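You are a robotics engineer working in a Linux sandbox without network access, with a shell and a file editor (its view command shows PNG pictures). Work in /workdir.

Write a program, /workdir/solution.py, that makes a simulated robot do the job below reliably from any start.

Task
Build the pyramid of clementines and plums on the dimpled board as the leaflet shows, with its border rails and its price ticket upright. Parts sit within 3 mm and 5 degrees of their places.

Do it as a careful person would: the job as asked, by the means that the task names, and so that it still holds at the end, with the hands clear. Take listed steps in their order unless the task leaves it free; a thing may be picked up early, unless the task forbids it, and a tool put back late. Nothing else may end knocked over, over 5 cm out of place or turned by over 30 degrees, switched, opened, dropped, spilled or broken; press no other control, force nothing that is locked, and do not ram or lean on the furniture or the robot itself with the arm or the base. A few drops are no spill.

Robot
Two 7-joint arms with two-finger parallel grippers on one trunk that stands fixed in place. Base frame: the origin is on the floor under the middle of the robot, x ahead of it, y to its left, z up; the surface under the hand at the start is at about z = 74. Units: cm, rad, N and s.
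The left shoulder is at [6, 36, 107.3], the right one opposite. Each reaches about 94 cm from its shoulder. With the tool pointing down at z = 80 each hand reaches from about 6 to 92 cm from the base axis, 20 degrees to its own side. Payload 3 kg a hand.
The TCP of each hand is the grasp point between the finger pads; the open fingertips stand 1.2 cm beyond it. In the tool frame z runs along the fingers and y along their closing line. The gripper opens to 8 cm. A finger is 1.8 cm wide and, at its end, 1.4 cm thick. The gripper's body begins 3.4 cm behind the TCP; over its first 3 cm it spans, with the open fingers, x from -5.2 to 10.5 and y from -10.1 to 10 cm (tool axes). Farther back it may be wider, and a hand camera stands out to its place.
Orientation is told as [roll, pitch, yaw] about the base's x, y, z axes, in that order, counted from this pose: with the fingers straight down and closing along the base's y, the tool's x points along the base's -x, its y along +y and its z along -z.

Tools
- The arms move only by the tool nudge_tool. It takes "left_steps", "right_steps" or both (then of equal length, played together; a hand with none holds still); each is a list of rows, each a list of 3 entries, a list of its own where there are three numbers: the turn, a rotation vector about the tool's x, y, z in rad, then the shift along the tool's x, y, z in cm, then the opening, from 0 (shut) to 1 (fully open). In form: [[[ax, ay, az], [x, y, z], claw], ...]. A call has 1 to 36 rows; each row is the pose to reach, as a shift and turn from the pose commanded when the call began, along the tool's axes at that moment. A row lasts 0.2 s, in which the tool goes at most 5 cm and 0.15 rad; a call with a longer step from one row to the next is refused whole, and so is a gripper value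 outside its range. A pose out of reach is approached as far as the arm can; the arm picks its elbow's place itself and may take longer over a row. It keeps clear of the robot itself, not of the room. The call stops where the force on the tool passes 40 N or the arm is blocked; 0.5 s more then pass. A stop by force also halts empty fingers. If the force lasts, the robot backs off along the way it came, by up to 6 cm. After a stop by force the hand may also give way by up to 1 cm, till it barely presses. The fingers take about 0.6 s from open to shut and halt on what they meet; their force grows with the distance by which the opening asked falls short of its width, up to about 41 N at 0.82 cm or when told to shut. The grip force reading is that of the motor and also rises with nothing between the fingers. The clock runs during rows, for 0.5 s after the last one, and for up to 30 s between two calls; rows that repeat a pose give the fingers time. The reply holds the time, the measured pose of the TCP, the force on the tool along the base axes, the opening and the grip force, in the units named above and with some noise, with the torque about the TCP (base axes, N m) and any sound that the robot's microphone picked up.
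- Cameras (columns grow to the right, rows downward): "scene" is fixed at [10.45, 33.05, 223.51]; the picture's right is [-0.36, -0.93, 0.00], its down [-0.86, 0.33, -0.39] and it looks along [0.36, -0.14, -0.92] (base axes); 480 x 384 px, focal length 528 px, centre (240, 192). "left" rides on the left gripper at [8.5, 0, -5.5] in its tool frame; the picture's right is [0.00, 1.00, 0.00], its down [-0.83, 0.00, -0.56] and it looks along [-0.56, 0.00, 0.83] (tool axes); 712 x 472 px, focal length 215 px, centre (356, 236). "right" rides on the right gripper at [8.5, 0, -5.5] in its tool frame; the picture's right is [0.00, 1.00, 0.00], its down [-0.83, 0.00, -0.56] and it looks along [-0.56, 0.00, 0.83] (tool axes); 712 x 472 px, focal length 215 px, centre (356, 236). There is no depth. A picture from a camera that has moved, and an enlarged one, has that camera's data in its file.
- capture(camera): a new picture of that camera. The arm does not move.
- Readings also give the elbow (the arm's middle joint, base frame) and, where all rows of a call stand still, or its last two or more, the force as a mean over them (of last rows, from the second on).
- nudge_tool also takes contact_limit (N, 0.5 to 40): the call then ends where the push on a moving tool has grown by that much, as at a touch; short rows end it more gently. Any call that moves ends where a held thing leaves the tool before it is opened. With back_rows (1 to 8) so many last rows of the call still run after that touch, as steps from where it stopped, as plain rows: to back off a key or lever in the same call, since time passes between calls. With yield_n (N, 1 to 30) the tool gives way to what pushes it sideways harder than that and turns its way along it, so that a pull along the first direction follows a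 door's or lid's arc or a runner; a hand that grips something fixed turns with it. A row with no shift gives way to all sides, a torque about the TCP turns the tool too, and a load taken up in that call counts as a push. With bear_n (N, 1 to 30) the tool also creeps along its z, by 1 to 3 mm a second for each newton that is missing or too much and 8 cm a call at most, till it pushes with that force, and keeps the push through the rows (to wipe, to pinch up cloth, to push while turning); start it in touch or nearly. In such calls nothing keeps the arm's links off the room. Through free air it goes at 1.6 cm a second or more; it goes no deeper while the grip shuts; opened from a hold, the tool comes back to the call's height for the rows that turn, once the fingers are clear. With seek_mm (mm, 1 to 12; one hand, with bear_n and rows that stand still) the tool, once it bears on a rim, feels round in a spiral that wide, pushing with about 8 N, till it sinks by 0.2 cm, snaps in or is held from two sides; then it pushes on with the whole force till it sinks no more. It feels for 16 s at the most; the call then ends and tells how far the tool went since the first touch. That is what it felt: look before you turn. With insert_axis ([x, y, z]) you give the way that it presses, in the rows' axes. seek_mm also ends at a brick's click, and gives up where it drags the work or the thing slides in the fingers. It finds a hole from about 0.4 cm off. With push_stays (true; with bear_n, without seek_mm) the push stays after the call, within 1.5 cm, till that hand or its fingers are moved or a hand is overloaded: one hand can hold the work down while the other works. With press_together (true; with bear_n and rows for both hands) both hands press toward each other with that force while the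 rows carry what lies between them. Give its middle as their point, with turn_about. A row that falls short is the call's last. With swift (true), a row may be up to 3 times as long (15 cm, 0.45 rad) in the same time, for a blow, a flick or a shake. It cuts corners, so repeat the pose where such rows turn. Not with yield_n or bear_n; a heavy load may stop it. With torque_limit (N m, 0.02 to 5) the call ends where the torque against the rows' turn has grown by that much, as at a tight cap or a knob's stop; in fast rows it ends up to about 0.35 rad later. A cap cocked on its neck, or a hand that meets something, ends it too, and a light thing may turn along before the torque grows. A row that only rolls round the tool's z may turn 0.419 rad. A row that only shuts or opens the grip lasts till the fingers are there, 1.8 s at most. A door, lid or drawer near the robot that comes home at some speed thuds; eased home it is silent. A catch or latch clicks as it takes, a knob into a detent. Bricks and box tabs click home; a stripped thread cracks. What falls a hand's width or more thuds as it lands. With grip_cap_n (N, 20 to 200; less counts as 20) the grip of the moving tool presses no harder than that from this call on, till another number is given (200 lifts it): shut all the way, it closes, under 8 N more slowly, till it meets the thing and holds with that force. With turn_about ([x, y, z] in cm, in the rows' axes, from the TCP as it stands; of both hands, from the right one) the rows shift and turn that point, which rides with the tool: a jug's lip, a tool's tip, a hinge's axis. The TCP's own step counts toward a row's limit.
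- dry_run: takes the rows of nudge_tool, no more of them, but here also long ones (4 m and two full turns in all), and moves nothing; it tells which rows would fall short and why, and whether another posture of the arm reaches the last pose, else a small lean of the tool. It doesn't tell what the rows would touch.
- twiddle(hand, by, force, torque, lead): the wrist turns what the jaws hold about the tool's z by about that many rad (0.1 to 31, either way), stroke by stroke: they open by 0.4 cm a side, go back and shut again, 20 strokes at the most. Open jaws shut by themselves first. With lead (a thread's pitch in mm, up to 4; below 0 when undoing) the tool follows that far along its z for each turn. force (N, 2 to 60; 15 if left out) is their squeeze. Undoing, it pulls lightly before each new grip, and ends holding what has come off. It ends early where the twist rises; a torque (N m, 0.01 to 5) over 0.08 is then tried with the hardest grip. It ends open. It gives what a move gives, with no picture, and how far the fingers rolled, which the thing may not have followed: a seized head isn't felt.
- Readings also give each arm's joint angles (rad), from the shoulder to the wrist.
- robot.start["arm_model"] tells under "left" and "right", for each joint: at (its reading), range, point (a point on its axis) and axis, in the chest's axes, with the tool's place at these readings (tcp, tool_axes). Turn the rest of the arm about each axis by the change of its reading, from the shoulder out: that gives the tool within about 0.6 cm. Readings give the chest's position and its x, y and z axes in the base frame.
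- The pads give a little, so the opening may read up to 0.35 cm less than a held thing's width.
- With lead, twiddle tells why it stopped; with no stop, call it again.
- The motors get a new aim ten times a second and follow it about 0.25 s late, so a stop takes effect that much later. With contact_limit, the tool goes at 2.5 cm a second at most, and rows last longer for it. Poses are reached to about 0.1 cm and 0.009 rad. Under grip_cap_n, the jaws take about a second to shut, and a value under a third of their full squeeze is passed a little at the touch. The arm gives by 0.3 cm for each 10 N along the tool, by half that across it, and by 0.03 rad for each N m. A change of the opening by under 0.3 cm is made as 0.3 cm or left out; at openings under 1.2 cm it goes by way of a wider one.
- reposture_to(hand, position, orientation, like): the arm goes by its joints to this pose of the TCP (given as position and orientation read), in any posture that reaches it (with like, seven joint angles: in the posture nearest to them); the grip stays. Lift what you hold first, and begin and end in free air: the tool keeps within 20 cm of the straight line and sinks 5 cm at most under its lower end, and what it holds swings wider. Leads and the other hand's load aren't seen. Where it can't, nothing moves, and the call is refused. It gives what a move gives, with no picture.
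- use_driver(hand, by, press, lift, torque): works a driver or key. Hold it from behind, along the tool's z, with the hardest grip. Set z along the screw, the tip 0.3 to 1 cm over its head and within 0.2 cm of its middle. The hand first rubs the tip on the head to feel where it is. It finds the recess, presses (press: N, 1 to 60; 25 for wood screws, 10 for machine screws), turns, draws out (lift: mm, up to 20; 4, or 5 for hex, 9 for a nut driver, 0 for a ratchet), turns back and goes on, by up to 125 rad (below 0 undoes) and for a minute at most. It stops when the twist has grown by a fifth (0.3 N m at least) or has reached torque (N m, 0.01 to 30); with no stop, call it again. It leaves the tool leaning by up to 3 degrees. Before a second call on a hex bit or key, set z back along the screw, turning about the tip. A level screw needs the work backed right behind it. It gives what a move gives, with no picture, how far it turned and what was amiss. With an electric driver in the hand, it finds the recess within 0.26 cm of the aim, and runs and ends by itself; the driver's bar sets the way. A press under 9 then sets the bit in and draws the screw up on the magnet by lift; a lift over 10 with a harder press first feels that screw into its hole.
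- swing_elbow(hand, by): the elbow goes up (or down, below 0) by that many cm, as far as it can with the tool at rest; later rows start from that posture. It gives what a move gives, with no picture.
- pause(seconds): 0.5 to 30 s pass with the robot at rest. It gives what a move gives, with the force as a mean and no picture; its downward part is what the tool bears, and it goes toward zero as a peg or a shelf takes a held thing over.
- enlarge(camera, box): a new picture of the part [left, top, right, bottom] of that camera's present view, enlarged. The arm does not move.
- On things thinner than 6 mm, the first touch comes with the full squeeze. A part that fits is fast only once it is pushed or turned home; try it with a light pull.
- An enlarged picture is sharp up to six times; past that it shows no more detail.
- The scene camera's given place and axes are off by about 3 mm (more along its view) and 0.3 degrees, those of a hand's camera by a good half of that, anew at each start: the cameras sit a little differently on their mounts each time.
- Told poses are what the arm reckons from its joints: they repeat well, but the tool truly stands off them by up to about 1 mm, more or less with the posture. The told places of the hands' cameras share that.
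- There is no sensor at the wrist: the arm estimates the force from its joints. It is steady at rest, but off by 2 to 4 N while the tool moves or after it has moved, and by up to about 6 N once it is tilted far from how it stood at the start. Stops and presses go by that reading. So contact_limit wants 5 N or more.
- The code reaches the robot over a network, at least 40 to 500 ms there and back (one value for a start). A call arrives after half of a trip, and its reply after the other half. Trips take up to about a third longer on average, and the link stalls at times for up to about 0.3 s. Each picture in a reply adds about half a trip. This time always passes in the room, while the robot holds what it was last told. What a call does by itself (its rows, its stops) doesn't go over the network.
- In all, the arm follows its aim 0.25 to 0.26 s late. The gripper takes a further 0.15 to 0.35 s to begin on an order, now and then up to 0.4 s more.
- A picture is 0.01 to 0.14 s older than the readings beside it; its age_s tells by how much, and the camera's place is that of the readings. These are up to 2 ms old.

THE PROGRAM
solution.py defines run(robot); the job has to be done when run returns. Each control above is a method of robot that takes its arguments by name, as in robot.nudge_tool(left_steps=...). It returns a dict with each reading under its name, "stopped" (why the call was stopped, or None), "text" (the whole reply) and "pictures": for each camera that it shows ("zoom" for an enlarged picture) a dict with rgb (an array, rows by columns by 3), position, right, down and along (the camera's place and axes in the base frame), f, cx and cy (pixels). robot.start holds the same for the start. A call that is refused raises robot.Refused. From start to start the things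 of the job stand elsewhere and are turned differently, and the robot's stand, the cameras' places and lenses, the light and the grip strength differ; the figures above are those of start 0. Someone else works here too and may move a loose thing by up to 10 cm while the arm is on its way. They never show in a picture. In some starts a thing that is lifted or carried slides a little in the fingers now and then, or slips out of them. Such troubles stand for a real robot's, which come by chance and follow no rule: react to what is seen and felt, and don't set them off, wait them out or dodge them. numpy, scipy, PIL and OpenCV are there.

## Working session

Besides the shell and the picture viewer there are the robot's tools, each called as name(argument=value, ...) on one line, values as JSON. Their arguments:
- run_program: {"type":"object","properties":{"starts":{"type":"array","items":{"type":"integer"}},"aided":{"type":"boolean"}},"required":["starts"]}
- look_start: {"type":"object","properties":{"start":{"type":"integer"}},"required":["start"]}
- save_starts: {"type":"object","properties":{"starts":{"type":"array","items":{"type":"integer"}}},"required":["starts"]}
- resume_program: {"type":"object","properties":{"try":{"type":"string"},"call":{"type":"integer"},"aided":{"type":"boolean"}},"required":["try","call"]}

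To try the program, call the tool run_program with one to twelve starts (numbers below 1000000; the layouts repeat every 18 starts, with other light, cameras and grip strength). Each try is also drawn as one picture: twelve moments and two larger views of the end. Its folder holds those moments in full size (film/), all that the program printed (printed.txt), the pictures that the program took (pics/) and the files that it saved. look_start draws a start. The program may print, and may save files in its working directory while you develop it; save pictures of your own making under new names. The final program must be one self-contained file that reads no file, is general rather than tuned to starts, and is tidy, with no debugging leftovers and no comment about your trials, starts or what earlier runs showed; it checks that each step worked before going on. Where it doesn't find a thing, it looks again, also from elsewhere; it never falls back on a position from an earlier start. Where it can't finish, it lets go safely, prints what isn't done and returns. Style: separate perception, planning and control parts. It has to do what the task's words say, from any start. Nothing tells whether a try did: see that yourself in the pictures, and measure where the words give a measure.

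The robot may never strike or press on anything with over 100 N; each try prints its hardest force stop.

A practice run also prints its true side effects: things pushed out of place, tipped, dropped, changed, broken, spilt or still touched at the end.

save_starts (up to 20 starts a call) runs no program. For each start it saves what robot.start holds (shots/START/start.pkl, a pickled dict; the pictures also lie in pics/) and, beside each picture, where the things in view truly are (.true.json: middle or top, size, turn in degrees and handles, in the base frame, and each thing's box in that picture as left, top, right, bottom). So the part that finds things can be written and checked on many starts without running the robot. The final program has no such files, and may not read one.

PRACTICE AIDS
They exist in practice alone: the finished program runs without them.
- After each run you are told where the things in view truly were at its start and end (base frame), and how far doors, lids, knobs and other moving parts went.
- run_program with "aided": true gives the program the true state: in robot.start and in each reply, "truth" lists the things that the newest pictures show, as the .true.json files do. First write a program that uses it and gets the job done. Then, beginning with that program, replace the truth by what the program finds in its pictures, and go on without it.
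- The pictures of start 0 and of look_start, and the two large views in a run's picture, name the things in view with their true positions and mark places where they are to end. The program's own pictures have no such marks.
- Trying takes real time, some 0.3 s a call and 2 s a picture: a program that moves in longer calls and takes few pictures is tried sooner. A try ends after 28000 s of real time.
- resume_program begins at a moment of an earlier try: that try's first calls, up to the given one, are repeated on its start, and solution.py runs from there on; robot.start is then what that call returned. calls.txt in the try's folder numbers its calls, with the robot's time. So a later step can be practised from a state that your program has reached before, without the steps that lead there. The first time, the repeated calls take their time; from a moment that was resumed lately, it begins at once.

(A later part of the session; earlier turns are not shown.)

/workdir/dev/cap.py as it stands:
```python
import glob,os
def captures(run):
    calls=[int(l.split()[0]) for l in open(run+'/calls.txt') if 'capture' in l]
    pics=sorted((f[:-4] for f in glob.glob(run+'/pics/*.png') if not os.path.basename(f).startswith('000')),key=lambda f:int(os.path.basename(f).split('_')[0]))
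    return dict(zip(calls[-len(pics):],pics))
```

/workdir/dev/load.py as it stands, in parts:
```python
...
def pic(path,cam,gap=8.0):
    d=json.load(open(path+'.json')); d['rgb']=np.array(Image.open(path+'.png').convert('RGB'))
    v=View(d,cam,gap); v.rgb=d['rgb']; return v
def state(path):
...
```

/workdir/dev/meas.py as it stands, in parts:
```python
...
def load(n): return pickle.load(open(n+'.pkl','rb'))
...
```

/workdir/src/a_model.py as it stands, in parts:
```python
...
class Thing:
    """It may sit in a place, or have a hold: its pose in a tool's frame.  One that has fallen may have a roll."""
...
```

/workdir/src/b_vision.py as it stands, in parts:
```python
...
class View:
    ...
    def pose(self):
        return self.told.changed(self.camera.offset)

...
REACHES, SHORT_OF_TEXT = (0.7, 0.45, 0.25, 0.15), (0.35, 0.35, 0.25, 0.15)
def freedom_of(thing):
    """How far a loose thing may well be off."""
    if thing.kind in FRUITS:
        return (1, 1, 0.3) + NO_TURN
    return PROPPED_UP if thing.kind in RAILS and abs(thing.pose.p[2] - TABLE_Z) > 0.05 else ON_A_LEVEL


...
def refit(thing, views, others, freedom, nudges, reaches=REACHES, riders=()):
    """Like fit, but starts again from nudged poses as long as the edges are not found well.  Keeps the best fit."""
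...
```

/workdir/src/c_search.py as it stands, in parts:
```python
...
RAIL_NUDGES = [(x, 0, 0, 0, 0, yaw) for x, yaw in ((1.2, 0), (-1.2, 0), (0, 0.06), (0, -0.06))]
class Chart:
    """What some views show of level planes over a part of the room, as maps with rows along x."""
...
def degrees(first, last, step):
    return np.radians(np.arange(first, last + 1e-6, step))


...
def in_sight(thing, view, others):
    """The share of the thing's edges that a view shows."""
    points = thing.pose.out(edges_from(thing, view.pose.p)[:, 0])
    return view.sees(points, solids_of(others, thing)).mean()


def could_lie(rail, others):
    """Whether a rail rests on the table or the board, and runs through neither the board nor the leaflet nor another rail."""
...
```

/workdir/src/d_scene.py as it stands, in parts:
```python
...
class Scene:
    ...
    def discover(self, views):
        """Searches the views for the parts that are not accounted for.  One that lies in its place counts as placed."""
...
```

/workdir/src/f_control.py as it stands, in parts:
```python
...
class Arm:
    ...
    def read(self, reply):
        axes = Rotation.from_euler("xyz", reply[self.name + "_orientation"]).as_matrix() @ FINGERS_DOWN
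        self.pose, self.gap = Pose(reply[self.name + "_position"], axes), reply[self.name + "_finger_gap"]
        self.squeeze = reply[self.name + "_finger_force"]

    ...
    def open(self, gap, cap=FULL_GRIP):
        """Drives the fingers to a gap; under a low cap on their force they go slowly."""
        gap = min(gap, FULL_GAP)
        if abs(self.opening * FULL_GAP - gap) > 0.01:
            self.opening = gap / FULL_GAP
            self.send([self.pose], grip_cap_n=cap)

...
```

View /tmp/a.png

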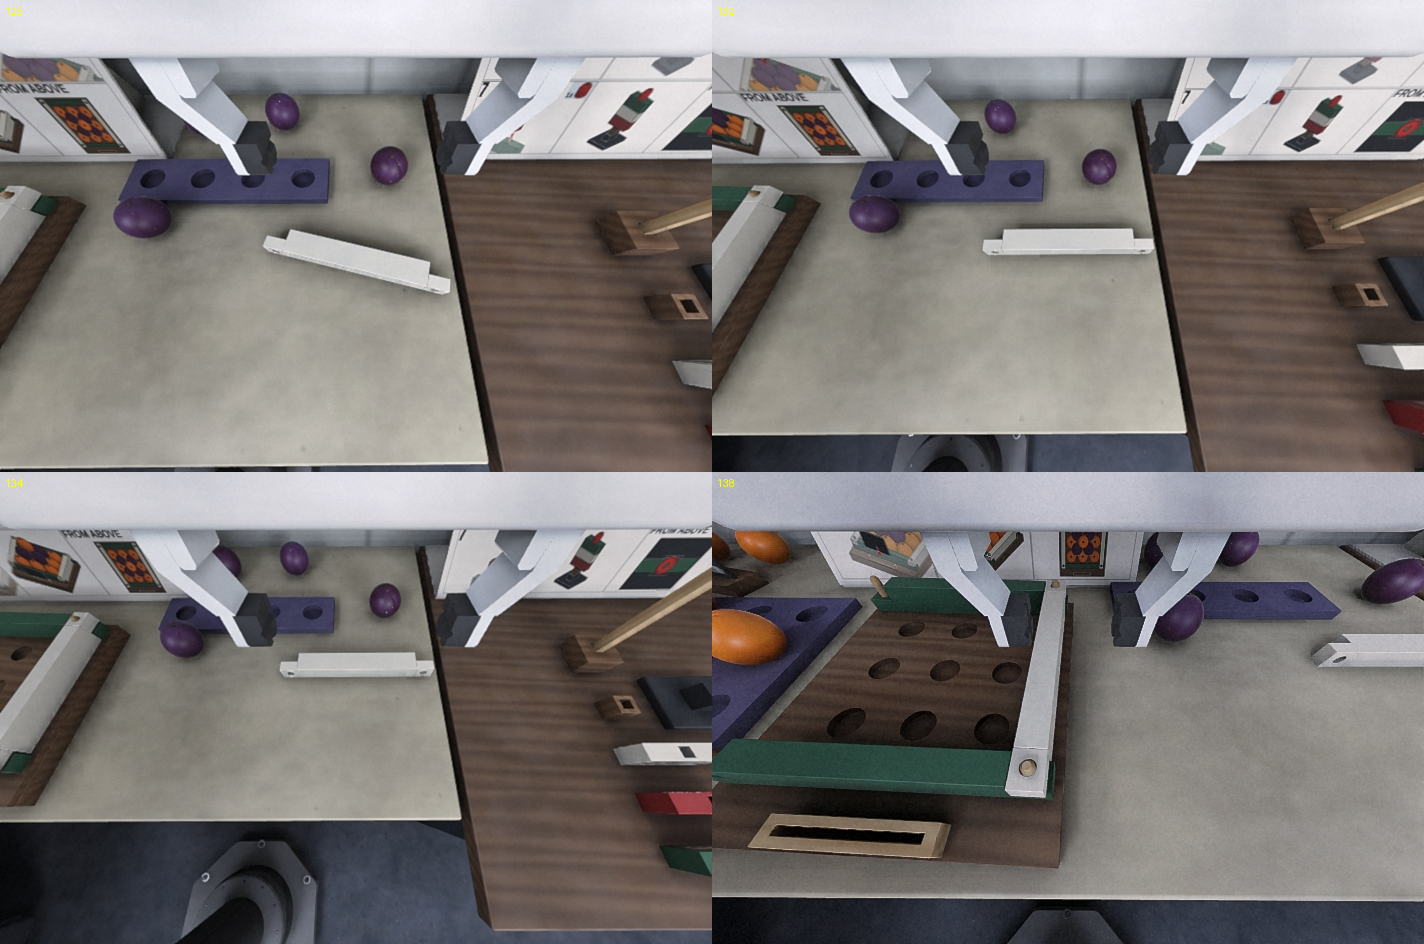

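```bash
cd /workdir && cat > dev/r060.py <<'EOF'
exec(open('/workdir/dev/load.py').read())
import sys,time; sys.path.insert(0,'/workdir/dev')
from cap import captures
C=captures('/workdir/runs/060_start336')
_fr=fit_rail
def fit_rail(kind,pose,rolls,views,others):
    for roll in rolls:
        rail=Thing(kind,pose,roll); s=refit(rail,views,others,freedom_of(rail),RAIL_NUDGES,(1.0,)+REACHES)
        print('    from',pose.p,round(np.degrees(pose.yaw)),'roll',roll,'support',round(s,2),rail.pose.p,round(np.degrees(rail.pose.yaw)),'tilt',round(np.degrees(rail.pose.tilt)),'lie',could_lie(rail,others),'sight',round(max(in_sight(rail,v,others) for v in views),2))
    return _fr(kind,pose,rolls,views,others)
_m=Chart.match
def match(self,*a,**k):
    r=_m(self,*a,**k); print('  match',[(round(s,2),p.p.round(1).tolist(),round(np.degrees(p.yaw))) for s,p in r[:3]]); return r
Chart.match=match
for n in (125,132,134):
    s,cams=state('/workdir/runs/060_start336/state_105.pkl')
    v=pic(C[n],cams['right'],8.0)
    print(n); s.discover([v])
EOF
python3 dev/r060.py; grep -n "def shade" -B2 -A32 src/b_vision.py; grep -n "def table_chart" -A8 src/c_search.py
```

```text
125
  match [(0.93, [53.8, -36.1, 74.0], 78), (0.91, [53.1, -38.8, 74.0], 76), (0.7, [52.6, -41.3, 74.0], 64)]
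    from [ 53.83 -36.08  74.  ] 78 roll 0 support 0.31 [ 53.32 -35.91  74.  ] 76 tilt 0 lie True sight 1.0
    from [ 53.83 -36.08  74.  ] 78 roll 2 support 0.17 [ 53.36 -35.77  74.  ] 76 tilt 0 lie True sight 1.0
    from [ 53.08 -38.83  74.  ] 76 roll 0 support 0.26 [ 52.52 -39.09  74.  ] 76 tilt 0 lie True sight 1.0
    from [ 53.08 -38.83  74.  ] 76 roll 2 support 0.21 [ 52.55 -38.97  74.  ] 76 tilt 0 lie True sight 1.0
    from [ 52.58 -41.33  74.  ] 64 roll 0 support 0.12 [ 52.55 -41.27  74.  ] 65 tilt 0 lie True sight 1.0
    from [ 52.58 -41.33  74.  ] 64 roll 2 support 0.11 [ 52.75 -41.42  74.  ] 63 tilt 0 lie True sight 1.0
    from [ 37.58 -38.58  74.  ] 90 roll 0 support 0.22 [ 37.77 -38.81  74.  ] 90 tilt 0 lie True sight 1.0
    from [ 37.58 -38.58  74.  ] 90 roll 2 support 0.24 [ 37.77 -39.43  74.  ] 90 tilt 0 lie True sight 1.0
    from [ 54.33 -33.58  74.  ] 78 roll 0 support 0.13 [ 54.25 -32.23  74.  ] 76 tilt 0 lie True sight 1.0
    from [ 54.33 -33.58  74.  ] 78 roll 2 support 0.1 [ 54.04 -33.06  74.  ] 76 tilt 0 lie True sight 1.0
  match [(0.99, [53.8, -37.3, 74.0], 76), (0.91, [54.3, -34.8, 74.0], 76), (0.9, [53.1, -39.8, 74.0], 74)]
    from [ 53.83 -37.33  74.  ] 76 roll 1 support 0.41 [ 53.96 -37.51  74.  ] 76 tilt 0 lie True sight 1.0
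    from [ 53.83 -37.33  74.  ] 76 roll 3 support 0.83 [ 54.01 -37.29  74.  ] 76 tilt 0 lie True sight 1.0
found [('white rail', [54.0, -37.3, 74.0], 3)]
132
  match [(0.99, [54.6, -38.6, 74.0], 86), (0.89, [54.6, -36.1, 74.0], 94), (0.74, [37.3, -38.6, 74.0], 90)]
    from [ 54.58 -38.58  74.  ] 86 roll 0 support 0.34 [ 54.13 -38.98  74.  ] 90 tilt 0 lie True sight 1.0
    from [ 54.58 -38.58  74.  ] 86 roll 2 support 0.21 [ 54.14 -39.14  74.  ] 90 tilt 0 lie True sight 1.0
    from [ 54.58 -36.08  74.  ] 94 roll 0 support 0.27 [ 54.12 -36.02  74.  ] 90 tilt 0 lie True sight 1.0
    from [ 54.58 -36.08  74.  ] 94 roll 2 support 0.19 [ 54.12 -35.98  74.  ] 90 tilt 0 lie True sight 1.0
    from [ 37.33 -38.58  74.  ] 90 roll 0 support 0.25 [ 37.49 -38.91  74.  ] 90 tilt 0 lie True sight 1.0
    from [ 37.33 -38.58  74.  ] 90 roll 2 support 0.24 [ 37.49 -39.54  74.  ] 90 tilt 0 lie True sight 1.0
    from [ 54.58 -33.58  74.  ] 92 roll 0 support 0.14 [ 54.1 -33.9  74. ] 90 tilt 0 lie True sight 1.0
    from [ 54.58 -33.58  74.  ] 92 roll 2 support 0.22 [ 54.12 -35.35  74.  ] 90 tilt 0 lie True sight 1.0
    from [ 54.58 -41.08  74.  ] 88 roll 0 support 0.21 [ 54.14 -40.04  74.  ] 90 tilt 0 lie True sight 1.0
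    from [ 54.58 -41.08  74.  ] 88 roll 2 support 0.24 [ 54.14 -39.44  74.  ] 90 tilt 0 lie True sight 1.0
  match [(0.99, [55.1, -37.3, 74.0], 90), (0.91, [55.1, -39.8, 74.0], 90), (0.9, [55.1, -34.8, 74.0], 90)]
    from [ 55.08 -37.33  74.  ] 90 roll 1 support 0.35 [ 54.79 -37.5   74.  ] 90 tilt 0 lie True sight 1.0
    from [ 55.08 -37.33  74.  ] 90 roll 3 support 0.48 [ 55.07 -37.35  74.  ] 93 tilt 0 lie True sight 1.0
    from [ 55.08 -39.83  74.  ] 90 roll 1 support 0.28 [ 54.8  -39.64  74.  ] 90 tilt 0 lie True sight 1.0
    from [ 55.08 -39.83  74.  ] 90 roll 3 support 0.39 [ 54.8 -39.8  74. ] 90 tilt 0 lie True sight 1.0
    from [ 55.08 -34.83  74.  ] 90 roll 1 support 0.34 [ 54.78 -35.    74.  ] 90 tilt 0 lie True sight 1.0
    from [ 55.08 -34.83  74.  ] 90 roll 3 support 0.23 [ 54.78 -34.83  74.  ] 90 tilt 0 lie True sight 1.0
    from [ 54.83 -32.33  74.  ] 92 roll 1 support 0.15 [ 54.76 -32.81  74.  ] 90 tilt 0 lie True sight 1.0
    from [ 54.83 -32.33  74.  ] 92 roll 3 support 0.18 [ 54.75 -31.83  74.  ] 91 tilt 0 lie True sight 1.0
    from [ 55.08 -42.33  74.  ] 90 roll 1 support 0.11 [ 54.95 -42.36  74.  ] 92 tilt 0 lie True sight 1.0
    from [ 55.08 -42.33  74.  ] 90 roll 3 support 0.14 [ 54.95 -42.83  74.  ] 91 tilt 0 lie True sight 1.0
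  match [(0.97, [54.1, -38.3, 75.3], 86), (0.88, [54.1, -35.8, 75.3], 94), (0.74, [37.8, -38.1, 75.3], 90)]
    from [ 54.08 -38.33  75.3 ] 86 roll 0 support 0.32 [ 53.69 -38.17  75.38] 90 tilt 2 lie False sight 1.0
    from [ 54.08 -38.33  75.3 ] 86 roll 2 support 0.37 [ 53.42 -38.47  76.22] 90 tilt 1 lie False sight 1.0
    from [ 54.08 -35.83  75.3 ] 94 roll 0 support 0.32 [ 53.95 -36.09  74.53] 89 tilt 5 lie True sight 1.0
    from [ 54.08 -35.83  75.3 ] 94 roll 2 support 0.26 [ 54.   -36.3   76.27] 99 tilt 4 lie False sight 1.0
    from [ 37.83 -38.08  75.3 ] 90 roll 0 support 0.32 [ 37.92 -38.35  75.19] 91 tilt 2 lie False sight 1.0
    from [ 37.83 -38.08  75.3 ] 90 roll 2 support 0.28 [ 37.98 -38.96  75.36] 90 tilt 0 lie False sight 1.0
    from [ 54.08 -40.83  75.3 ] 88 roll 0 support 0.33 [ 53.97 -39.84  74.63] 96 tilt 18 lie False sight 1.0
    from [ 54.08 -40.83  75.3 ] 88 roll 2 support 0.31 [ 54.15 -39.43  73.97] 89 tilt 3 lie True sight 1.0
    from [69.58 -2.08 75.3 ] 88 roll 0 support 0.15 [69.8  -2.05 75.32] 88 tilt 1 lie False sight 0.71
    from [69.58 -2.08 75.3 ] 88 roll 2 support 0.32 [69.56 -1.69 75.18] 89 tilt 0 lie False sight 0.77
  match [(0.97, [54.6, -37.6, 75.3], 90), (0.88, [54.6, -35.1, 75.3], 90), (0.87, [54.6, -40.1, 75.3], 90)]
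    from [ 54.58 -37.58  75.3 ] 90 roll 1 support 0.55 [ 53.35 -35.67  78.46] 91 tilt 1 lie False sight 1.0
    from [ 54.58 -37.58  75.3 ] 90 roll 3 support 0.53 [ 53.36 -37.96  78.44] 91 tilt 1 lie False sight 1.0
    from [ 54.58 -35.08  75.3 ] 90 roll 1 support 0.55 [ 53.35 -35.67  78.46] 91 tilt 1 lie False sight 1.0
    from [ 54.58 -35.08  75.3 ] 90 roll 3 support 0.36 [ 53.37 -33.39  78.35] 90 tilt 2 lie False sight 1.0
    from [ 54.58 -40.08  75.3 ] 90 roll 1 support 0.46 [ 53.49 -41.07  78.11] 91 tilt 3 lie False sight 1.0
    from [ 54.58 -40.08  75.3 ] 90 roll 3 support 0.53 [ 53.37 -37.96  78.44] 91 tilt 1 lie False sight 1.0
    from [ 54.33 -32.58  75.3 ] 92 roll 1 support 0.4 [ 53.37 -33.53  78.38] 90 tilt 1 lie False sight 1.0
    from [ 54.33 -32.58  75.3 ] 92 roll 3 support 0.32 [ 53.38 -33.98  78.35] 90 tilt 2 lie False sight 1.0
    from [ 54.33 -42.58  75.3 ] 88 roll 1 support 0.45 [ 53.48 -41.08  78.13] 91 tilt 3 lie False sight 1.0
    from [ 54.33 -42.58  75.3 ] 88 roll 3 support 0.37 [ 53.48 -41.22  78.21] 92 tilt 4 lie False sight 1.0
  match [(0.92, [53.6, -37.3, 76.6], 92), (0.81, [53.8, -40.3, 76.6], 90), (0.74, [38.3, -37.6, 76.6], 90)]
    from [ 53.58 -37.33  76.6 ] 92 roll 0 support 0.39 [ 53.57 -37.97  75.76] 88 tilt 9 lie True sight 1.0
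    from [ 53.58 -37.33  76.6 ] 92 roll 2 support 0.38 [ 53.27 -36.2   76.65] 87 tilt 9 lie False sight 1.0
    from [ 53.83 -40.33  76.6 ] 90 roll 0 support 0.36 [ 52.95 -39.82  79.1 ] 95 tilt 12 lie False sight 1.0
    from [ 53.83 -40.33  76.6 ] 90 roll 2 support 0.35 [ 53.41 -38.47  76.23] 90 tilt 1 lie False sight 1.0
    from [ 38.33 -37.58  76.6 ] 90 roll 0 support 0.34 [ 38.2  -38.04  75.97] 90 tilt 0 lie False sight 1.0
    from [ 38.33 -37.58  76.6 ] 90 roll 2 support 0.28 [ 38.   -38.93  75.42] 90 tilt 0 lie False sight 1.0
    from [ 53.58 -34.83  76.6 ] 92 roll 0 support 0.22 [ 53.65 -34.21  75.44] 87 tilt 11 lie True sight 1.0
    from [ 53.58 -34.83  76.6 ] 92 roll 2 support 0.38 [ 53.27 -36.2   76.65] 87 tilt 9 lie False sight 1.0
    from [ 46.33 -44.58  76.6 ] 8 roll 0 support 0.13 [ 46.37 -44.62  76.67] 7 tilt 3 lie False sight 1.0
    from [ 46.33 -44.58  76.6 ] 8 roll 2 support 0.16 [ 46.31 -44.19  78.12] 9 tilt 1 lie False sight 1.0
  match [(0.94, [54.1, -38.1, 76.6], 90), (0.88, [54.1, -35.6, 76.6], 90), (0.8, [54.1, -40.6, 76.6], 90)]
    from [ 54.08 -38.08  76.6 ] 90 roll 1 support 0.45 [ 53.33 -37.85  78.53] 91 tilt 1 lie False sight 1.0
    from [ 54.08 -38.08  76.6 ] 90 roll 3 support 0.61 [ 53.8  -38.15  77.51] 85 tilt 10 lie False sight 1.0
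    from [ 54.08 -35.58  76.6 ] 90 roll 1 support 0.55 [ 53.31 -35.64  78.56] 91 tilt 1 lie False sight 1.0
    from [ 54.08 -35.58  76.6 ] 90 roll 3 support 0.45 [ 53.31 -35.8   78.54] 90 tilt 0 lie False sight 1.0
    from [ 54.08 -40.58  76.6 ] 90 roll 1 support 0.43 [ 53.46 -41.11  78.22] 92 tilt 4 lie False sight 1.0
    from [ 54.08 -40.58  76.6 ] 90 roll 3 support 0.37 [ 53.4  -41.26  78.39] 91 tilt 3 lie False sight 1.0
    from [ 53.83 -33.08  76.6 ] 92 roll 1 support 0.44 [ 53.26 -33.52  78.66] 91 tilt 2 lie False sight 1.0
    from [ 53.83 -33.08  76.6 ] 92 roll 3 support 0.36 [ 53.36 -33.38  78.39] 90 tilt 2 lie False sight 1.0
    from [ 38.58 -38.83  76.6 ] 90 roll 1 support 0.3 [ 38.44 -39.08  76.31] 88 tilt 5 lie False sight 1.0
    from [ 38.58 -38.83  76.6 ] 90 roll 3 support 0.31 [ 38.55 -38.74  76.64] 90 tilt 0 lie False sight 1.0
  match [(0.87, [52.8, -40.1, 78.6], 86), (0.86, [52.8, -36.8, 78.6], 90), (0.73, [52.8, -34.3, 78.6], 94)]
    from [ 52.83 -40.08  78.6 ] 86 roll 0 support 0.24 [ 52.56 -39.88  79.05] 86 tilt 2 lie False sight 1.0
    from [ 52.83 -40.08  78.6 ] 86 roll 2 support 0.15 [ 52.53 -40.55  79.32] 91 tilt 9 lie False sight 1.0
    from [ 52.83 -36.83  78.6 ] 90 roll 0 support 0.26 [ 52.59 -36.67  78.73] 90 tilt 1 lie False sight 1.0
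    from [ 52.83 -36.83  78.6 ] 90 roll 2 support 0.33 [ 52.57 -37.4   78.81] 91 tilt 1 lie False sight 1.0
    from [ 52.83 -34.33  78.6 ] 94 roll 0 support 0.2 [ 52.03 -34.28  80.48] 86 tilt 13 lie False sight 1.0
    from [ 52.83 -34.33  78.6 ] 94 roll 2 support 0.22 [ 52.74 -35.46  78.79] 92 tilt 5 lie False sight 1.0
    from [ 39.08 -36.58  78.6 ] 90 roll 0 support 0.29 [ 39.13 -37.04  78.55] 88 tilt 5 lie False sight 1.0
    from [ 39.08 -36.58  78.6 ] 90 roll 2 support 0.3 [ 39.06 -37.68  78.37] 90 tilt 2 lie False sight 1.0
    from [ 83.33 -39.33  78.6 ] 90 roll 0 support 0.9 [ 84.12 -39.34  78.77] 91 tilt 1 lie False sight 0.37
    from [ 83.33 -39.33  78.6 ] 90 roll 2 support 0.17 [ 84.12 -39.21  78.79] 89 tilt 0 lie False sight 0.7
  match [(0.88, [53.3, -37.6, 78.6], 90), (0.8, [53.3, -35.1, 78.6], 90), (0.77, [53.3, -40.1, 78.6], 90)]
    from [ 53.33 -37.58  78.6 ] 90 roll 1 support 0.45 [ 53.29 -37.81  78.63] 91 tilt 1 lie False sight 1.0
    from [ 53.33 -37.58  78.6 ] 90 roll 3 support 0.48 [ 53.3  -37.87  78.62] 91 tilt 1 lie False sight 1.0
    from [ 53.33 -35.08  78.6 ] 90 roll 1 support 0.57 [ 53.27 -35.62  78.66] 91 tilt 2 lie False sight 1.0
    from [ 53.33 -35.08  78.6 ] 90 roll 3 support 0.44 [ 53.27 -35.5   78.66] 91 tilt 1 lie False sight 1.0
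    from [ 53.33 -40.08  78.6 ] 90 roll 1 support 0.39 [ 53.31 -38.99  78.61] 91 tilt 1 lie False sight 1.0
    from [ 53.33 -40.08  78.6 ] 90 roll 3 support 0.45 [ 53.3  -38.88  78.62] 91 tilt 1 lie False sight 1.0
    from [ 53.33 -32.58  78.6 ] 90 roll 1 support 0.44 [ 53.24 -33.5   78.7 ] 91 tilt 1 lie False sight 1.0
    from [ 53.33 -32.58  78.6 ] 90 roll 3 support 0.33 [ 53.26 -33.33  78.65] 90 tilt 0 lie False sight 1.0
    from [ 39.33 -38.08  78.6 ] 90 roll 1 support 0.29 [ 39.21 -37.93  78.46] 90 tilt 1 lie False sight 1.0
    from [ 39.33 -38.08  78.6 ] 90 roll 3 support 0.33 [ 39.19 -38.    78.4 ] 90 tilt 0 lie False sight 1.0
found []
  sits white rail 0.0 1.0 7.944109290391274e-15 0.0
134
  match [(0.9, [54.8, -38.3, 74.0], 88), (0.81, [36.6, -38.6, 74.0], 90), (0.8, [53.3, 4.7, 74.0], 2)]
    from [ 54.83 -38.33  74.  ] 88 roll 0 support 0.18 [ 54.73 -38.18  74.  ] 85 tilt 0 lie True sight 1.0
    from [ 54.83 -38.33  74.  ] 88 roll 2 support 0.18 [ 54.75 -37.    74.  ] 86 tilt 0 lie True sight 1.0
    from [ 36.58 -38.58  74.  ] 90 roll 0 support 0.29 [ 36.67 -38.91  74.  ] 90 tilt 0 lie True sight 1.0
    from [ 36.58 -38.58  74.  ] 90 roll 2 support 0.26 [ 36.67 -39.49  74.  ] 90 tilt 0 lie True sight 1.0
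    from [53.33  4.67 74.  ] 2 roll 0 support 1.0 [53.35  5.2  74.  ] -2 tilt 0 lie False sight 0.18
    from [53.33  4.67 74.  ] 2 roll 2 support 1.0 [53.35  5.2  74.  ] -2 tilt 0 lie False sight 0.17
    from [ 44.58 -46.83  74.  ] 174 roll 0 support 0.26 [ 44.18 -46.78  74.  ] -180 tilt 0 lie True sight 1.0
    from [ 44.58 -46.83  74.  ] 174 roll 2 support 0.26 [ 44.28 -46.78  74.  ] -180 tilt 0 lie True sight 1.0
    from [ 53.58 -36.08  74.  ] 90 roll 0 support 0.23 [ 53.4  -35.99  74.  ] 90 tilt 0 lie True sight 1.0
    from [ 53.58 -36.08  74.  ] 90 roll 2 support 0.22 [ 53.4  -35.94  74.  ] 90 tilt 0 lie True sight 1.0
  match [(0.89, [54.8, -37.6, 74.0], 90), (0.83, [54.8, -35.1, 74.0], 90), (0.83, [54.8, -40.1, 74.0], 90)]
    from [ 54.83 -37.58  74.  ] 90 roll 1 support 0.35 [ 54.28 -37.42  74.  ] 90 tilt 0 lie True sight 1.0
    from [ 54.83 -37.58  74.  ] 90 roll 3 support 0.76 [ 55.43 -37.27  74.  ] 90 tilt 0 lie True sight 1.0
    from [ 54.83 -35.08  74.  ] 90 roll 1 support 0.27 [ 54.27 -34.81  74.  ] 90 tilt 0 lie True sight 1.0
    from [ 54.83 -35.08  74.  ] 90 roll 3 support 0.31 [ 54.27 -34.96  74.  ] 90 tilt 0 lie True sight 1.0
    from [ 54.83 -40.08  74.  ] 90 roll 1 support 0.28 [ 54.61 -39.72  74.  ] 94 tilt 0 lie True sight 0.94
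    from [ 54.83 -40.08  74.  ] 90 roll 3 support 0.37 [ 54.29 -39.72  74.  ] 90 tilt 0 lie True sight 1.0
    from [54.83  6.17 74.  ] 178 roll 1 support 0.0 [54.83  6.17 74.  ] 178 tilt 0 lie False sight 0.05
    from [54.83  6.17 74.  ] 178 roll 3 support 0.0 [54.83  6.17 74.  ] 178 tilt 0 lie False sight 0.04
    from [ 37.08 -39.83  74.  ] 90 roll 1 support 0.28 [ 37.   -39.84  74.  ] 90 tilt 0 lie True sight 1.0
    from [ 37.08 -39.83  74.  ] 90 roll 3 support 0.3 [ 37.   -39.85  74.  ] 90 tilt 0 lie True sight 1.0
  match [(0.89, [53.3, -38.6, 75.3], 84), (0.82, [44.8, -45.8, 75.3], 2), (0.81, [36.8, -38.1, 75.3], 90)]
    from [ 53.33 -38.58  75.3 ] 84 roll 0 support 0.27 [ 53.46 -38.48  75.  ] 84 tilt 1 lie False sight 1.0
    from [ 53.33 -38.58  75.3 ] 84 roll 2 support 0.25 [ 52.65 -38.45  76.08] 84 tilt 3 lie False sight 1.0
    from [ 44.83 -45.83  75.3 ] 2 roll 0 support 0.3 [ 44.71 -46.01  75.76] -1 tilt 2 lie False sight 1.0
    from [ 44.83 -45.83  75.3 ] 2 roll 2 support 0.33 [ 44.   -46.52  74.6 ] 0 tilt 1 lie True sight 1.0
    from [ 36.83 -38.08  75.3 ] 90 roll 0 support 0.32 [ 36.76 -38.33  75.19] 90 tilt 0 lie False sight 1.0
    from [ 36.83 -38.08  75.3 ] 90 roll 2 support 0.31 [ 36.88 -38.37  76.61] 90 tilt 1 lie False sight 1.0
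    from [ 53.58 -35.83  75.3 ] 94 roll 0 support 0.25 [ 53.52 -36.5   75.44] 93 tilt 3 lie False sight 1.0
    from [ 53.58 -35.83  75.3 ] 94 roll 2 support 0.43 [ 52.69 -36.19  76.59] 84 tilt 8 lie False sight 1.0
    from [51.83  2.42 75.3 ] 0 roll 0 support 1.0 [51.84  2.77 75.37] 0 tilt 1 lie False sight 0.19
    from [51.83  2.42 75.3 ] 0 roll 2 support 1.0 [51.84  2.77 75.37] 0 tilt 1 lie False sight 0.18
  match [(0.92, [54.1, -37.6, 75.3], 90), (0.84, [54.1, -40.1, 75.3], 90), (0.84, [54.1, -35.1, 75.3], 90)]
    from [ 54.08 -37.58  75.3 ] 90 roll 1 support 0.47 [ 50.22 -39.67  80.76] 92 tilt 4 lie False sight 0.87
    from [ 54.08 -37.58  75.3 ] 90 roll 3 support 0.77 [ 54.35 -37.75  75.44] 89 tilt 2 lie False sight 1.0
    from [ 54.08 -40.08  75.3 ] 90 roll 1 support 0.57 [ 54.28 -39.04  75.53] 89 tilt 2 lie False sight 0.93
    from [ 54.08 -40.08  75.3 ] 90 roll 3 support 0.76 [ 54.31 -37.79  75.49] 89 tilt 2 lie False sight 1.0
    from [ 54.08 -35.08  75.3 ] 90 roll 1 support 0.49 [ 54.1  -35.75  75.75] 93 tilt 4 lie False sight 0.95
    from [ 54.08 -35.08  75.3 ] 90 roll 3 support 0.78 [ 54.36 -36.78  75.43] 90 tilt 0 lie False sight 1.0
    from [ 37.08 -39.33  75.3 ] 90 roll 1 support 0.33 [ 37.1  -39.32  75.14] 90 tilt 1 lie False sight 1.0
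    from [ 37.08 -39.33  75.3 ] 90 roll 3 support 0.39 [ 37.13 -39.17  75.52] 90 tilt 1 lie False sight 1.0
    from [53.08  3.67 75.3 ] 2 roll 1 support 1.0 [53.09  3.84 75.33] 0 tilt 1 lie False sight 0.29
    from [53.08  3.67 75.3 ] 2 roll 3 support 1.0 [52.88  3.88 75.32] -1 tilt 1 lie False sight 0.25
  match [(0.84, [52.1, -37.3, 76.6], 92), (0.83, [36.8, -37.3, 76.6], 90), (0.78, [44.1, -45.6, 76.6], 4)]
    from [ 52.08 -37.33  76.6 ] 92 roll 0 support 0.41 [ 51.43 -37.31  77.27] 90 tilt 1 lie False sight 1.0
    from [ 52.08 -37.33  76.6 ] 92 roll 2 support 0.41 [ 52.03 -38.46  76.29] 90 tilt 0 lie False sight 1.0
    from [ 36.83 -37.33  76.6 ] 90 roll 0 support 0.33 [ 36.83 -38.    76.03] 90 tilt 2 lie False sight 1.0
    from [ 36.83 -37.33  76.6 ] 90 roll 2 support 0.31 [ 36.88 -38.36  76.62] 90 tilt 1 lie False sight 1.0
    from [ 44.08 -45.58  76.6 ] 4 roll 0 support 0.28 [ 44.46 -45.88  76.07] 0 tilt 0 lie False sight 1.0
    from [ 44.08 -45.58  76.6 ] 4 roll 2 support 0.42 [ 44.41 -45.62  76.66] 4 tilt 9 lie False sight 1.0
    from [ 79.83 -35.58  76.6 ] 90 roll 0 support 0.81 [ 80.55 -34.38  76.75] 90 tilt 0 lie False sight 0.41
    from [ 79.83 -35.58  76.6 ] 90 roll 2 support 0.36 [ 80.36 -36.36  76.86] 92 tilt 1 lie False sight 0.7
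  match [(0.92, [53.1, -38.1, 76.6], 90), (0.87, [53.1, -35.6, 76.6], 90), (0.8, [53.1, -40.6, 76.6], 90)]
    from [ 53.08 -38.08  76.6 ] 90 roll 1 support 0.37 [ 50.06 -39.75  81.03] 92 tilt 2 lie False sight 0.88
    from [ 53.08 -38.08  76.6 ] 90 roll 3 support 0.52 [ 50.01 -39.67  81.11] 91 tilt 2 lie False sight 0.92
    from [ 53.08 -35.58  76.6 ] 90 roll 1 support 0.58 [ 50.2  -34.36  80.75] 88 tilt 4 lie False sight 0.9
    from [ 53.08 -35.58  76.6 ] 90 roll 3 support 0.47 [ 50.07 -32.4   80.98] 89 tilt 2 lie False sight 0.9
    from [ 53.08 -40.58  76.6 ] 90 roll 1 support 0.52 [ 50.44 -41.89  80.58] 94 tilt 5 lie False sight 0.88
    from [ 53.08 -40.58  76.6 ] 90 roll 3 support 0.47 [ 50.37 -41.97  80.66] 94 tilt 4 lie False sight 0.89
    from [ 37.33 -38.83  76.6 ] 90 roll 1 support 0.33 [ 37.21 -38.82  76.5 ] 90 tilt 2 lie False sight 1.0
    from [ 37.33 -38.83  76.6 ] 90 roll 3 support 0.34 [ 37.23 -38.64  76.76] 90 tilt 0 lie False sight 1.0
    from [ 53.08 -33.08  76.6 ] 90 roll 1 support 0.57 [ 50.2  -34.36  80.76] 88 tilt 4 lie False sight 0.9
    from [ 53.08 -33.08  76.6 ] 90 roll 3 support 0.5 [ 50.14 -34.91  80.87] 88 tilt 3 lie False sight 0.94
  match [(0.82, [51.1, -36.3, 78.6], 90), (0.82, [37.1, -36.6, 78.6], 90), (0.78, [51.6, -39.8, 78.6], 88)]
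    from [ 51.08 -36.33  78.6 ] 90 roll 0 support 0.34 [ 50.38 -36.57  78.99] 91 tilt 1 lie False sight 1.0
    from [ 51.08 -36.33  78.6 ] 90 roll 2 support 0.36 [ 50.01 -35.07  79.59] 87 tilt 6 lie False sight 1.0
    from [ 37.08 -36.58  78.6 ] 90 roll 0 support 0.31 [ 37.03 -36.88  78.47] 90 tilt 2 lie False sight 1.0
    from [ 37.08 -36.58  78.6 ] 90 roll 2 support 0.28 [ 37.13 -37.31  79.65] 89 tilt 10 lie False sight 1.0
    from [ 51.58 -39.83  78.6 ] 88 roll 0 support 0.37 [ 50.72 -41.48  79.82] 100 tilt 14 lie False sight 0.86
    from [ 51.58 -39.83  78.6 ] 88 roll 2 support 0.35 [ 49.86 -39.98  81.05] 90 tilt 0 lie False sight 0.93
    from [ 40.33 -37.83  78.6 ] 120 roll 0 support 0.1 [ 40.3  -37.9   78.91] 120 tilt 1 lie False sight 1.0
    from [ 40.33 -37.83  78.6 ] 120 roll 2 support 0.08 [ 39.56 -36.73  79.11] 121 tilt 2 lie False sight 1.0
    from [48.33 -3.33 78.6 ] 2 roll 0 support 0.99 [49.82 -0.81 77.4 ] 0 tilt 1 lie True sight 0.65
    from [48.33 -3.33 78.6 ] 2 roll 2 support 0.65 [50.72 -0.72 77.34] 2 tilt 2 lie False sight 0.63
found [('white rail', [49.8, -0.8, 77.4], 0)]
58-        return cv2.remap(image, pixels[..., 0], pixels[..., 1], cv2.INTER_LINEAR, borderMode=cv2.BORDER_REPLICATE)
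59-
60:    def shade(self, name, pixels):
61-        """How much the pixels have the named colour, from 0 to 1; or their log brightness."""
62-        logs = np.log(self.sample(self.image, pixels) / self.camera.balance + 0.04)
63-        light = logs[..., 1]
64-        red, blue = logs[..., 0] - light, logs[..., 2] - light
65-        if name == "light":
66-            return light
67-        if name == "clementine":
68-            return ramp(red, 0.22, 0.36) * ramp(red - blue, 0.55, 0.8)
69-        if name == "plum":
70-            return ramp(red, 0.08, 0.18) * ramp(blue, 0.12, 0.25)
71-        if name == "green rail":
72-            return ramp(red, -0.15, -0.3) * ramp(blue, 0.25, 0.12)
73-        if name == "brown":
74-            return ramp(red, 0.07, 0.14) * ramp(blue, 0.1, 0.02) * ramp(red - blue, 0.75, 0.55)
75-        if name == "table":
76-            return ramp(np.hypot(red, blue), 0.08, 0.04) * ramp(light, -1.2, -0.8)
77-        if name == "tray":
78-            return ramp(blue, 0.3, 0.42) * ramp(red, -0.25, -0.15)
79-        if name == "ticket":
80-            return ramp(light, -0.7, -1.1) * ramp(red, 0.1, 0.03) * ramp(blue, 0.4, 0.28)
81-        return ramp(np.hypot(red + 0.03, blue - 0.1), 0.2, 0.12) * ramp(light, -0.1, 0.25)
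82-
83-    def trace(self, points, tangents, outwards, cues, reach):
84-        """Looks across each model edge, up to reach cm, for the edge in the picture.
85-        Returns the edges' normals, the pixels found and how strong the edges are there."""
86-        pixels = self.project(points)
87-        along = unit(self.project(points + 0.05 * tangents) - pixels)
88-        normals = along[:, ::-1] * [1, -1]
89-        normals *= np.where(((self.project(points + 0.05 * outwards) - pixels) * normals).sum(-1) < 0, -1, 1)[:, None]
90-        span = np.maximum(reach * self.f / self.pose.into(points)[:, 2], 2.0)
91-        steps = np.linspace(-1, 1, 41)
92-        line = pixels[:, None] + normals[:, None] * (span[:, None] * steps)[..., None]
118:def table_chart(views, table, cell=0.25, solids=()):
119-    corners = table.pose.out([(x, y, 0) for x in both(TABLE_HALF[0]) for y in both(TABLE_HALF[1])])
120-    return Chart(views, corners.min(0)[:2] - 1, corners.max(0)[:2] + 1, cell, solids)
121-
122-
123-def find_leaflet(views, table):
124-    """The leaflet stands on the far half of the table.  Its foot is where its paper begins to hide the table top;
125-    only its side edges tell where it stands along that line."""
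126-    chart = table_chart(views, table, 0.5)
```

```bash
cd /workdir && ls dev; for f in runs/*/log.txt; do d=$(dirname $f); if [ -f $d/looks.pkl ] && grep -q "lost .* rail" $f; then echo "$(basename $d): $(grep -E "lost .* rail|found" $f | tail -n +2 | sed -E 's/ [0-9]+\]/]/; s/ rail//; s/found //' | cut -c1-52 | head -5 | tr '\n' ';')"; fi; done | cut -c1-260
```

```text
ba.py
ba2.py
build.py
cap.py
digest.sh
ends.py
fallen.py
fallen2.py
fallen3.py
final.py
grips.py
h1.py
hooks.py
l1.py
l2.py
last.sh
lean.py
lib0.py
load.py
m1.py
m2.py
m3.py
m4.py
m5.py
meas.py
measure.py
mkdrop.py
montage.py
noplan.pkl
over.py
p1.py
p2.py
p3.py
p4.py
pinch.sh
pinch2.sh
pinch3.sh
plums.py
r060.py
r336.py
show.py
stop4.py
sub.py
sweep1.py
t1.py
t10.py
t11.py
t12.py
t2.py
t3.py
t5.py
t6.py
t7.py
t8.py
t9.py
t_board.py
t_board2.py
t_set.py
t_shots.py
t_tab.py
t_ticket.py
t_ticket2.py
tile.py
v1.py
v2.py
v3.py
x1.py
x2.py
x3.py
x4.py
x5.py
024_start19: [29] [];[31] [];[33] [];[62] lost green [ 51.94 -17.92  78.53];[65] [('green', [51.9, -17.9, 74.0])];
024_start20: [104] lost green [ 39.03 -15.89  75.06];[104] [('green', [39.3, -21.7, 74.0])];[126] lost white [ 43.12 -15.8   78.5 ];[129] [];[131] [];
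024_start29: [78] lost white [ 57.5  -27.85  78.35];[81] [('white', [57.6, -27.9, 74.0])];
026_start37: [29] [];[31] [];[33] [];[58] lost green [ 52.05 -18.16  74.  ];[58] [('green', [57.7, -23.0, 74.0], 0)];
026_start38: [28] lost green [ 47.71 -36.88  74.  ];[28] [('green', [51.8, -40.7, 74.0], 0)];
028_start30: [28] lost green [ 38.98 -14.93  74.  ];[28] [('green', [42.7, -19.9, 74.0], 2)];[31] lost green [ 42.85 -18.75  74.  ];[31] [('green', [42.4, -21.3, 74.0], 0)];
028_start35: [39] lost green [ 30.63 -25.51  79.24];[44] [('green', [29.8, -28.2, 74.0], 0)];[83] lost white [ 41.41 -33.75  74.  ];[83] [('white', [41.0, -28.4, 74.0], 0)];
028_start41: [35] lost green [ 54.42 -33.49  78.49];[38] [('green', [54.5, -33.7, 74.0], 0)];[85] lost green [ 67.66 -32.82  82.04];[88] [('green', [67.6, -33.1, 74.0], 0)];[97] lost green [ 67.58 -33.07  82.02];
028_start42: [58] lost green [ 40.12 -19.96  74.  ];[58] [];[60] [('green', [40.2, -26.3, 74.0], 0)];
028_start43: [76] lost white [ 52.05 -26.69  78.89];[79] [('white', [54.6, -28.2, 74.0], 1)];
032_start36: [39] [];[41] [];[43] [];[46] [];[49] [];
033_start36: [39] [('green', [55.5, -45.4, 74.0], 3)];
034_start47: [33] [];[105] lost white [ 52.82 -18.18  81.95];[109] [('white', [53.2, -22.0, 74.0], 0)];
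034_start48: [35] [];[67] lost green [ 47.18 -16.07  74.  ];[67] [];[70] [('green', [39.4, -16.9, 74.0], 0)];[78] lost green [ 39.36 -16.96  78.44];
034_start50: [83] lost white [ 60.02 -19.3   74.  ];[83] [('white', [49.2, -19.1, 74.0], 0)];
034_start53: [35] lost green [ 29.42 -30.81  78.48];[40] [('green', [29.8, -30.7, 74.0], 0)];
034_start62: [28] lost green [ 54.14 -34.08  74.  ];[28] [('green', [54.3, -39.1, 74.0], 0)];[36] lost green [ 45.98 -42.76  78.38];[40] [('green', [45.8, -42.8, 74.0], 0)];
048_start324: [28] lost green [ 52.75 -25.77  74.  ];[28] [('green', [53.3, -32.3, 74.0], 0)];
048_start327: [28] lost green [ 52.26 -20.84  74.  ];[28] [('green', [48.7, -27.4, 74.0], 0)];[305] [('plum', [85.6, -37.9, 76.0], 0)];
048_start328: [75] lost white [59.66 -9.81 74.  ];[75] [('white', [62.0, -9.5, 74.0], 0)];
059_start336: [96] lost white [ 58.67 -38.04  74.  ];[96] [('white', [55.3, -29.4, 74.0], 0)];
060_start336: [95] [('white', [54.0, -37.3, 74.0], 3)];[95] lost white [ 53.98 -37.3   74.  ];[98] [('white', [54.0, -37.3, 74.0], 3)];[105] lost white [ 54.01 -37.27  74.  ];[107] [];
```

```bash
cd /workdir && sed -n 83,135p src/b_vision.py; sed -n 195,293p src/b_vision.py
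```

```text
    def trace(self, points, tangents, outwards, cues, reach):
        """Looks across each model edge, up to reach cm, for the edge in the picture.
        Returns the edges' normals, the pixels found and how strong the edges are there."""
        pixels = self.project(points)
        along = unit(self.project(points + 0.05 * tangents) - pixels)
        normals = along[:, ::-1] * [1, -1]
        normals *= np.where(((self.project(points + 0.05 * outwards) - pixels) * normals).sum(-1) < 0, -1, 1)[:, None]
        span = np.maximum(reach * self.f / self.pose.into(points)[:, 2], 2.0)
        steps = np.linspace(-1, 1, 41)
        line = pixels[:, None] + normals[:, None] * (span[:, None] * steps)[..., None]
        slope = sum(self.sample(self.slopes[k], line + side * along[:, None]) * normals[:, k, None, None]
                    for k in (0, 1) for side in (-1, 0, 1)) / (3 * self.camera.balance)
        grey = slope.mean(-1, keepdims=True)
        answer = np.where(cues.any(-1)[:, None], (slope * cues[:, None]).sum(-1), norm(grey + 2.5 * (slope - grey)))
        peaks = (answer[:, 1:-1] >= answer[:, :-2]) & (answer[:, 1:-1] > answer[:, 2:])
        best = 1 + np.argmax(peaks * answer[:, 1:-1] * np.exp(-steps[1:-1] ** 2), axis=1)
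        rows = np.arange(len(points))
        strength = np.maximum(answer[rows, best], 0) * peaks[rows, best - 1]
        crest = np.maximum(answer - 0.7 * strength[:, None], 0)
        crest *= np.abs(steps - steps[best][:, None]) * span[:, None] < np.maximum(1.5, 0.06 * span[:, None])
        middle = (crest * steps).sum(1) / (crest.sum(1) + 1e-9)
        return normals, pixels + normals * (middle * span)[:, None], strength


class Edges:
    """Points on a thing's edges, in its own frame.  An edge with two faces counts only as an outline."""

    def __init__(self):
        self.rows = np.zeros((0, 6, 3))

    def add(self, points, tangents, outwards, cue, faces=(0 * X, 0 * X)):
        self.rows = np.concatenate([self.rows, np.stack(np.broadcast_arrays(points, tangents, outwards, cue, *faces), 1)])
        return self

    def line(self, a, b, outward, cue, step, faces=(0 * X, 0 * X)):
        a, b = np.array(a, float), np.array(b, float)
        count = max(2, int(norm(b - a) / step))
        shares = (np.arange(count) + 0.75) / (count + 0.5)
        return self.add(a + shares[:, None] * (b - a), unit(b - a), outward, cue, faces)

    def rectangle(self, x, y, z, cue, step):
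        for k, side in enumerate((-1, 1)):
            self.line((x[k], y[0], z), (x[k], y[1], z), side * X, cue, step)
            self.line((x[0], y[k], z), (x[1], y[k], z), side * Y, cue, step)
        return self

    def circle(self, centre, radius, cue, count):
        angles = np.arange(count) * 2 * np.pi / count
        spokes = np.stack([np.cos(angles), np.sin(angles), 0 * angles], 1)
        return self.add(centre + radius * spokes, np.cross(Z, spokes), spokes, cue)

    def prism(self, profile, half, cue, step):
        """The outline of a profile (x, z; anticlockwise) that is drawn out along y."""
def ticket_edges(roll):
    """A flat ticket may border on hollows that are darker than itself."""
    edges = Edges().prism(oblong(TICKET_HALF[0], TICKET_TOP), TICKET_HALF[1], ANY_STEP if roll % 2 else DARK_INSIDE, 0.25)
    return edges.placed(rolled("ticket", roll))


EDGES = {(kind, 0): edges for kind, edges in model_edges().items()}
EDGES.update({(kind, roll): rail_edges(kind, roll) for kind in RAILS for roll in range(4)})
EDGES.update({("ticket", roll): ticket_edges(roll) for roll in range(4)})


def edges_from(thing, eye):
    """The rows (point, tangent, outward, cue) of the thing's edges as they face an eye."""
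    eye = thing.pose.into(eye)
    if thing.kind not in FRUITS:
        return EDGES[thing.kind, thing.roll].facing(eye)
    share = min(FRUIT_R / norm(eye), 0.95)
    axes = np.linalg.svd(eye[None])[2][[1, 2, 0]]
    axes[1:] = np.cross(unit(eye), axes[0]), unit(eye)
    cue = ORANGE_INSIDE if thing.kind == "clementine" else ANY_STEP
    rows = Edges().circle(Z * FRUIT_R * share, FRUIT_R * np.sqrt(1 - share ** 2), cue, 48).rows
    rows[:, :3] = rows[:, :3] @ axes
    return rows


class Sighting:
    """The edges of one thing as they were traced in one view."""

    def __init__(self, thing, view, others, reach):
        rows = edges_from(thing, view.pose.p)
        own = [] if thing.kind in FRUITS else thing.solids
        rows = rows[view.sees(thing.pose.out(rows[:, 0]), solids_of(others, thing), own)]
        self.view, self.points, self.count = view, thing.pose.out(rows[:, 0]), len(rows)
        self.crosswise = np.abs(rows[:, 1, 0]) < 0.7
        if self.count:
            self.normals, self.pixels, strength = view.trace(
                self.points, rows[:, 1] @ thing.pose.R.T, rows[:, 2] @ thing.pose.R.T, rows[:, 3], reach)
            self.weights = ramp(strength, 0.01, 0.03)
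            self.scale = view.f / view.pose.into(self.points)[:, 2]

    def misses(self, motion, camera_pose):
        """How many pixels each model edge lies off the traced one once the thing has made a motion."""
        return ((self.view.project(motion.out(self.points), camera_pose) - self.pixels) * self.normals).sum(-1)


ON_A_LEVEL = (3.0, 3.0, 1e-3, 1e-4, 1e-4, 0.3)
NEAR_A_LEVEL = (3.0, 3.0, 0.3, 0.006, 0.006, 0.3)
PROPPED_UP = (3.0, 3.0, 1.0, 1e-4, 0.15, 0.3)
LYING = (3.0, 3.0, 0.5, 0.1, 0.1, 0.3)
ON_PEGS = (0.3, 0.3, 0.3, 0.01, 0.03, 0.03)
IN_A_SLOT = (0.03, 0.1, 0.03, 0.05, 0.003, 0.01)
NO_TURN = (1e-4, 1e-4, 1e-4)
IN_A_POCKET = (0.5, 0.5, 0.3) + NO_TURN
REACHES, SHORT_OF_TEXT = (0.7, 0.45, 0.25, 0.15), (0.35, 0.35, 0.25, 0.15)


def freedom_of(thing):
    """How far a loose thing may well be off."""
    if thing.kind in FRUITS:
        return (1, 1, 0.3) + NO_TURN
    return PROPPED_UP if thing.kind in RAILS and abs(thing.pose.p[2] - TABLE_Z) > 0.05 else ON_A_LEVEL


def carry(thing, riders, pose):
    motion = pose @ thing.pose.inv()
    for member in (thing, *riders):
        member.pose = motion @ member.pose


def fit(thing, views, others, freedom=ON_A_LEVEL, reaches=REACHES, riders=()):
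    """Moves the thing, with its riders, onto its edges in the views; freedom tells how far it may well be off along
    and about its own axes.  Returns the share of the edge points in sight that were found, and their number."""
    start, freedom, twist = thing.pose, np.array(freedom), np.zeros(6)
    for reach in reaches:
        sightings = [s for s in (Sighting(m, view, others, reach) for m in (thing, *riders) for view in views) if s.count]
        if sum(s.count for s in sightings) < 8:
            return 0.0, 0
        weights = np.concatenate([s.weights for s in sightings])
        scales = np.concatenate([s.scale for s in sightings])
        eyes, back = [s.view.pose for s in sightings], thing.pose.inv()

        def misses(t):
            motion = start.changed(t) @ back
            return np.concatenate([s.misses(motion, eye) for s, eye in zip(sightings, eyes)])

        for _ in range(4):
            miss = misses(twist)
            slopes = np.stack([(misses(twist + d) - miss) * 1e4 for d in np.eye(6) * 1e-4], 1)
            trust = weights * np.minimum(scales / 6, 1) ** 2 / (1 + (miss / np.maximum(0.5, 0.25 * reach * scales)) ** 2) ** 2
            twist = twist - np.linalg.solve(slopes.T * trust @ slopes + np.diag(freedom ** -2),
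                                            slopes.T * trust @ miss + twist / freedom ** 2)
        carry(thing, riders, start.changed(twist))
    found = weights * (np.abs(misses(twist)) < np.maximum(1.0 if len(views) == 1 else 1.4, 0.07 * scales))
    share, ends = np.average(found, weights=scales ** 2), np.concatenate([s.crosswise for s in sightings])
    if thing.kind in RAILS and ends.sum() > 4:  # only its ends tell where a rail lies along its length
        share *= min(0.4 + found[ends].mean(), 1)
    return float(share), len(found)
```

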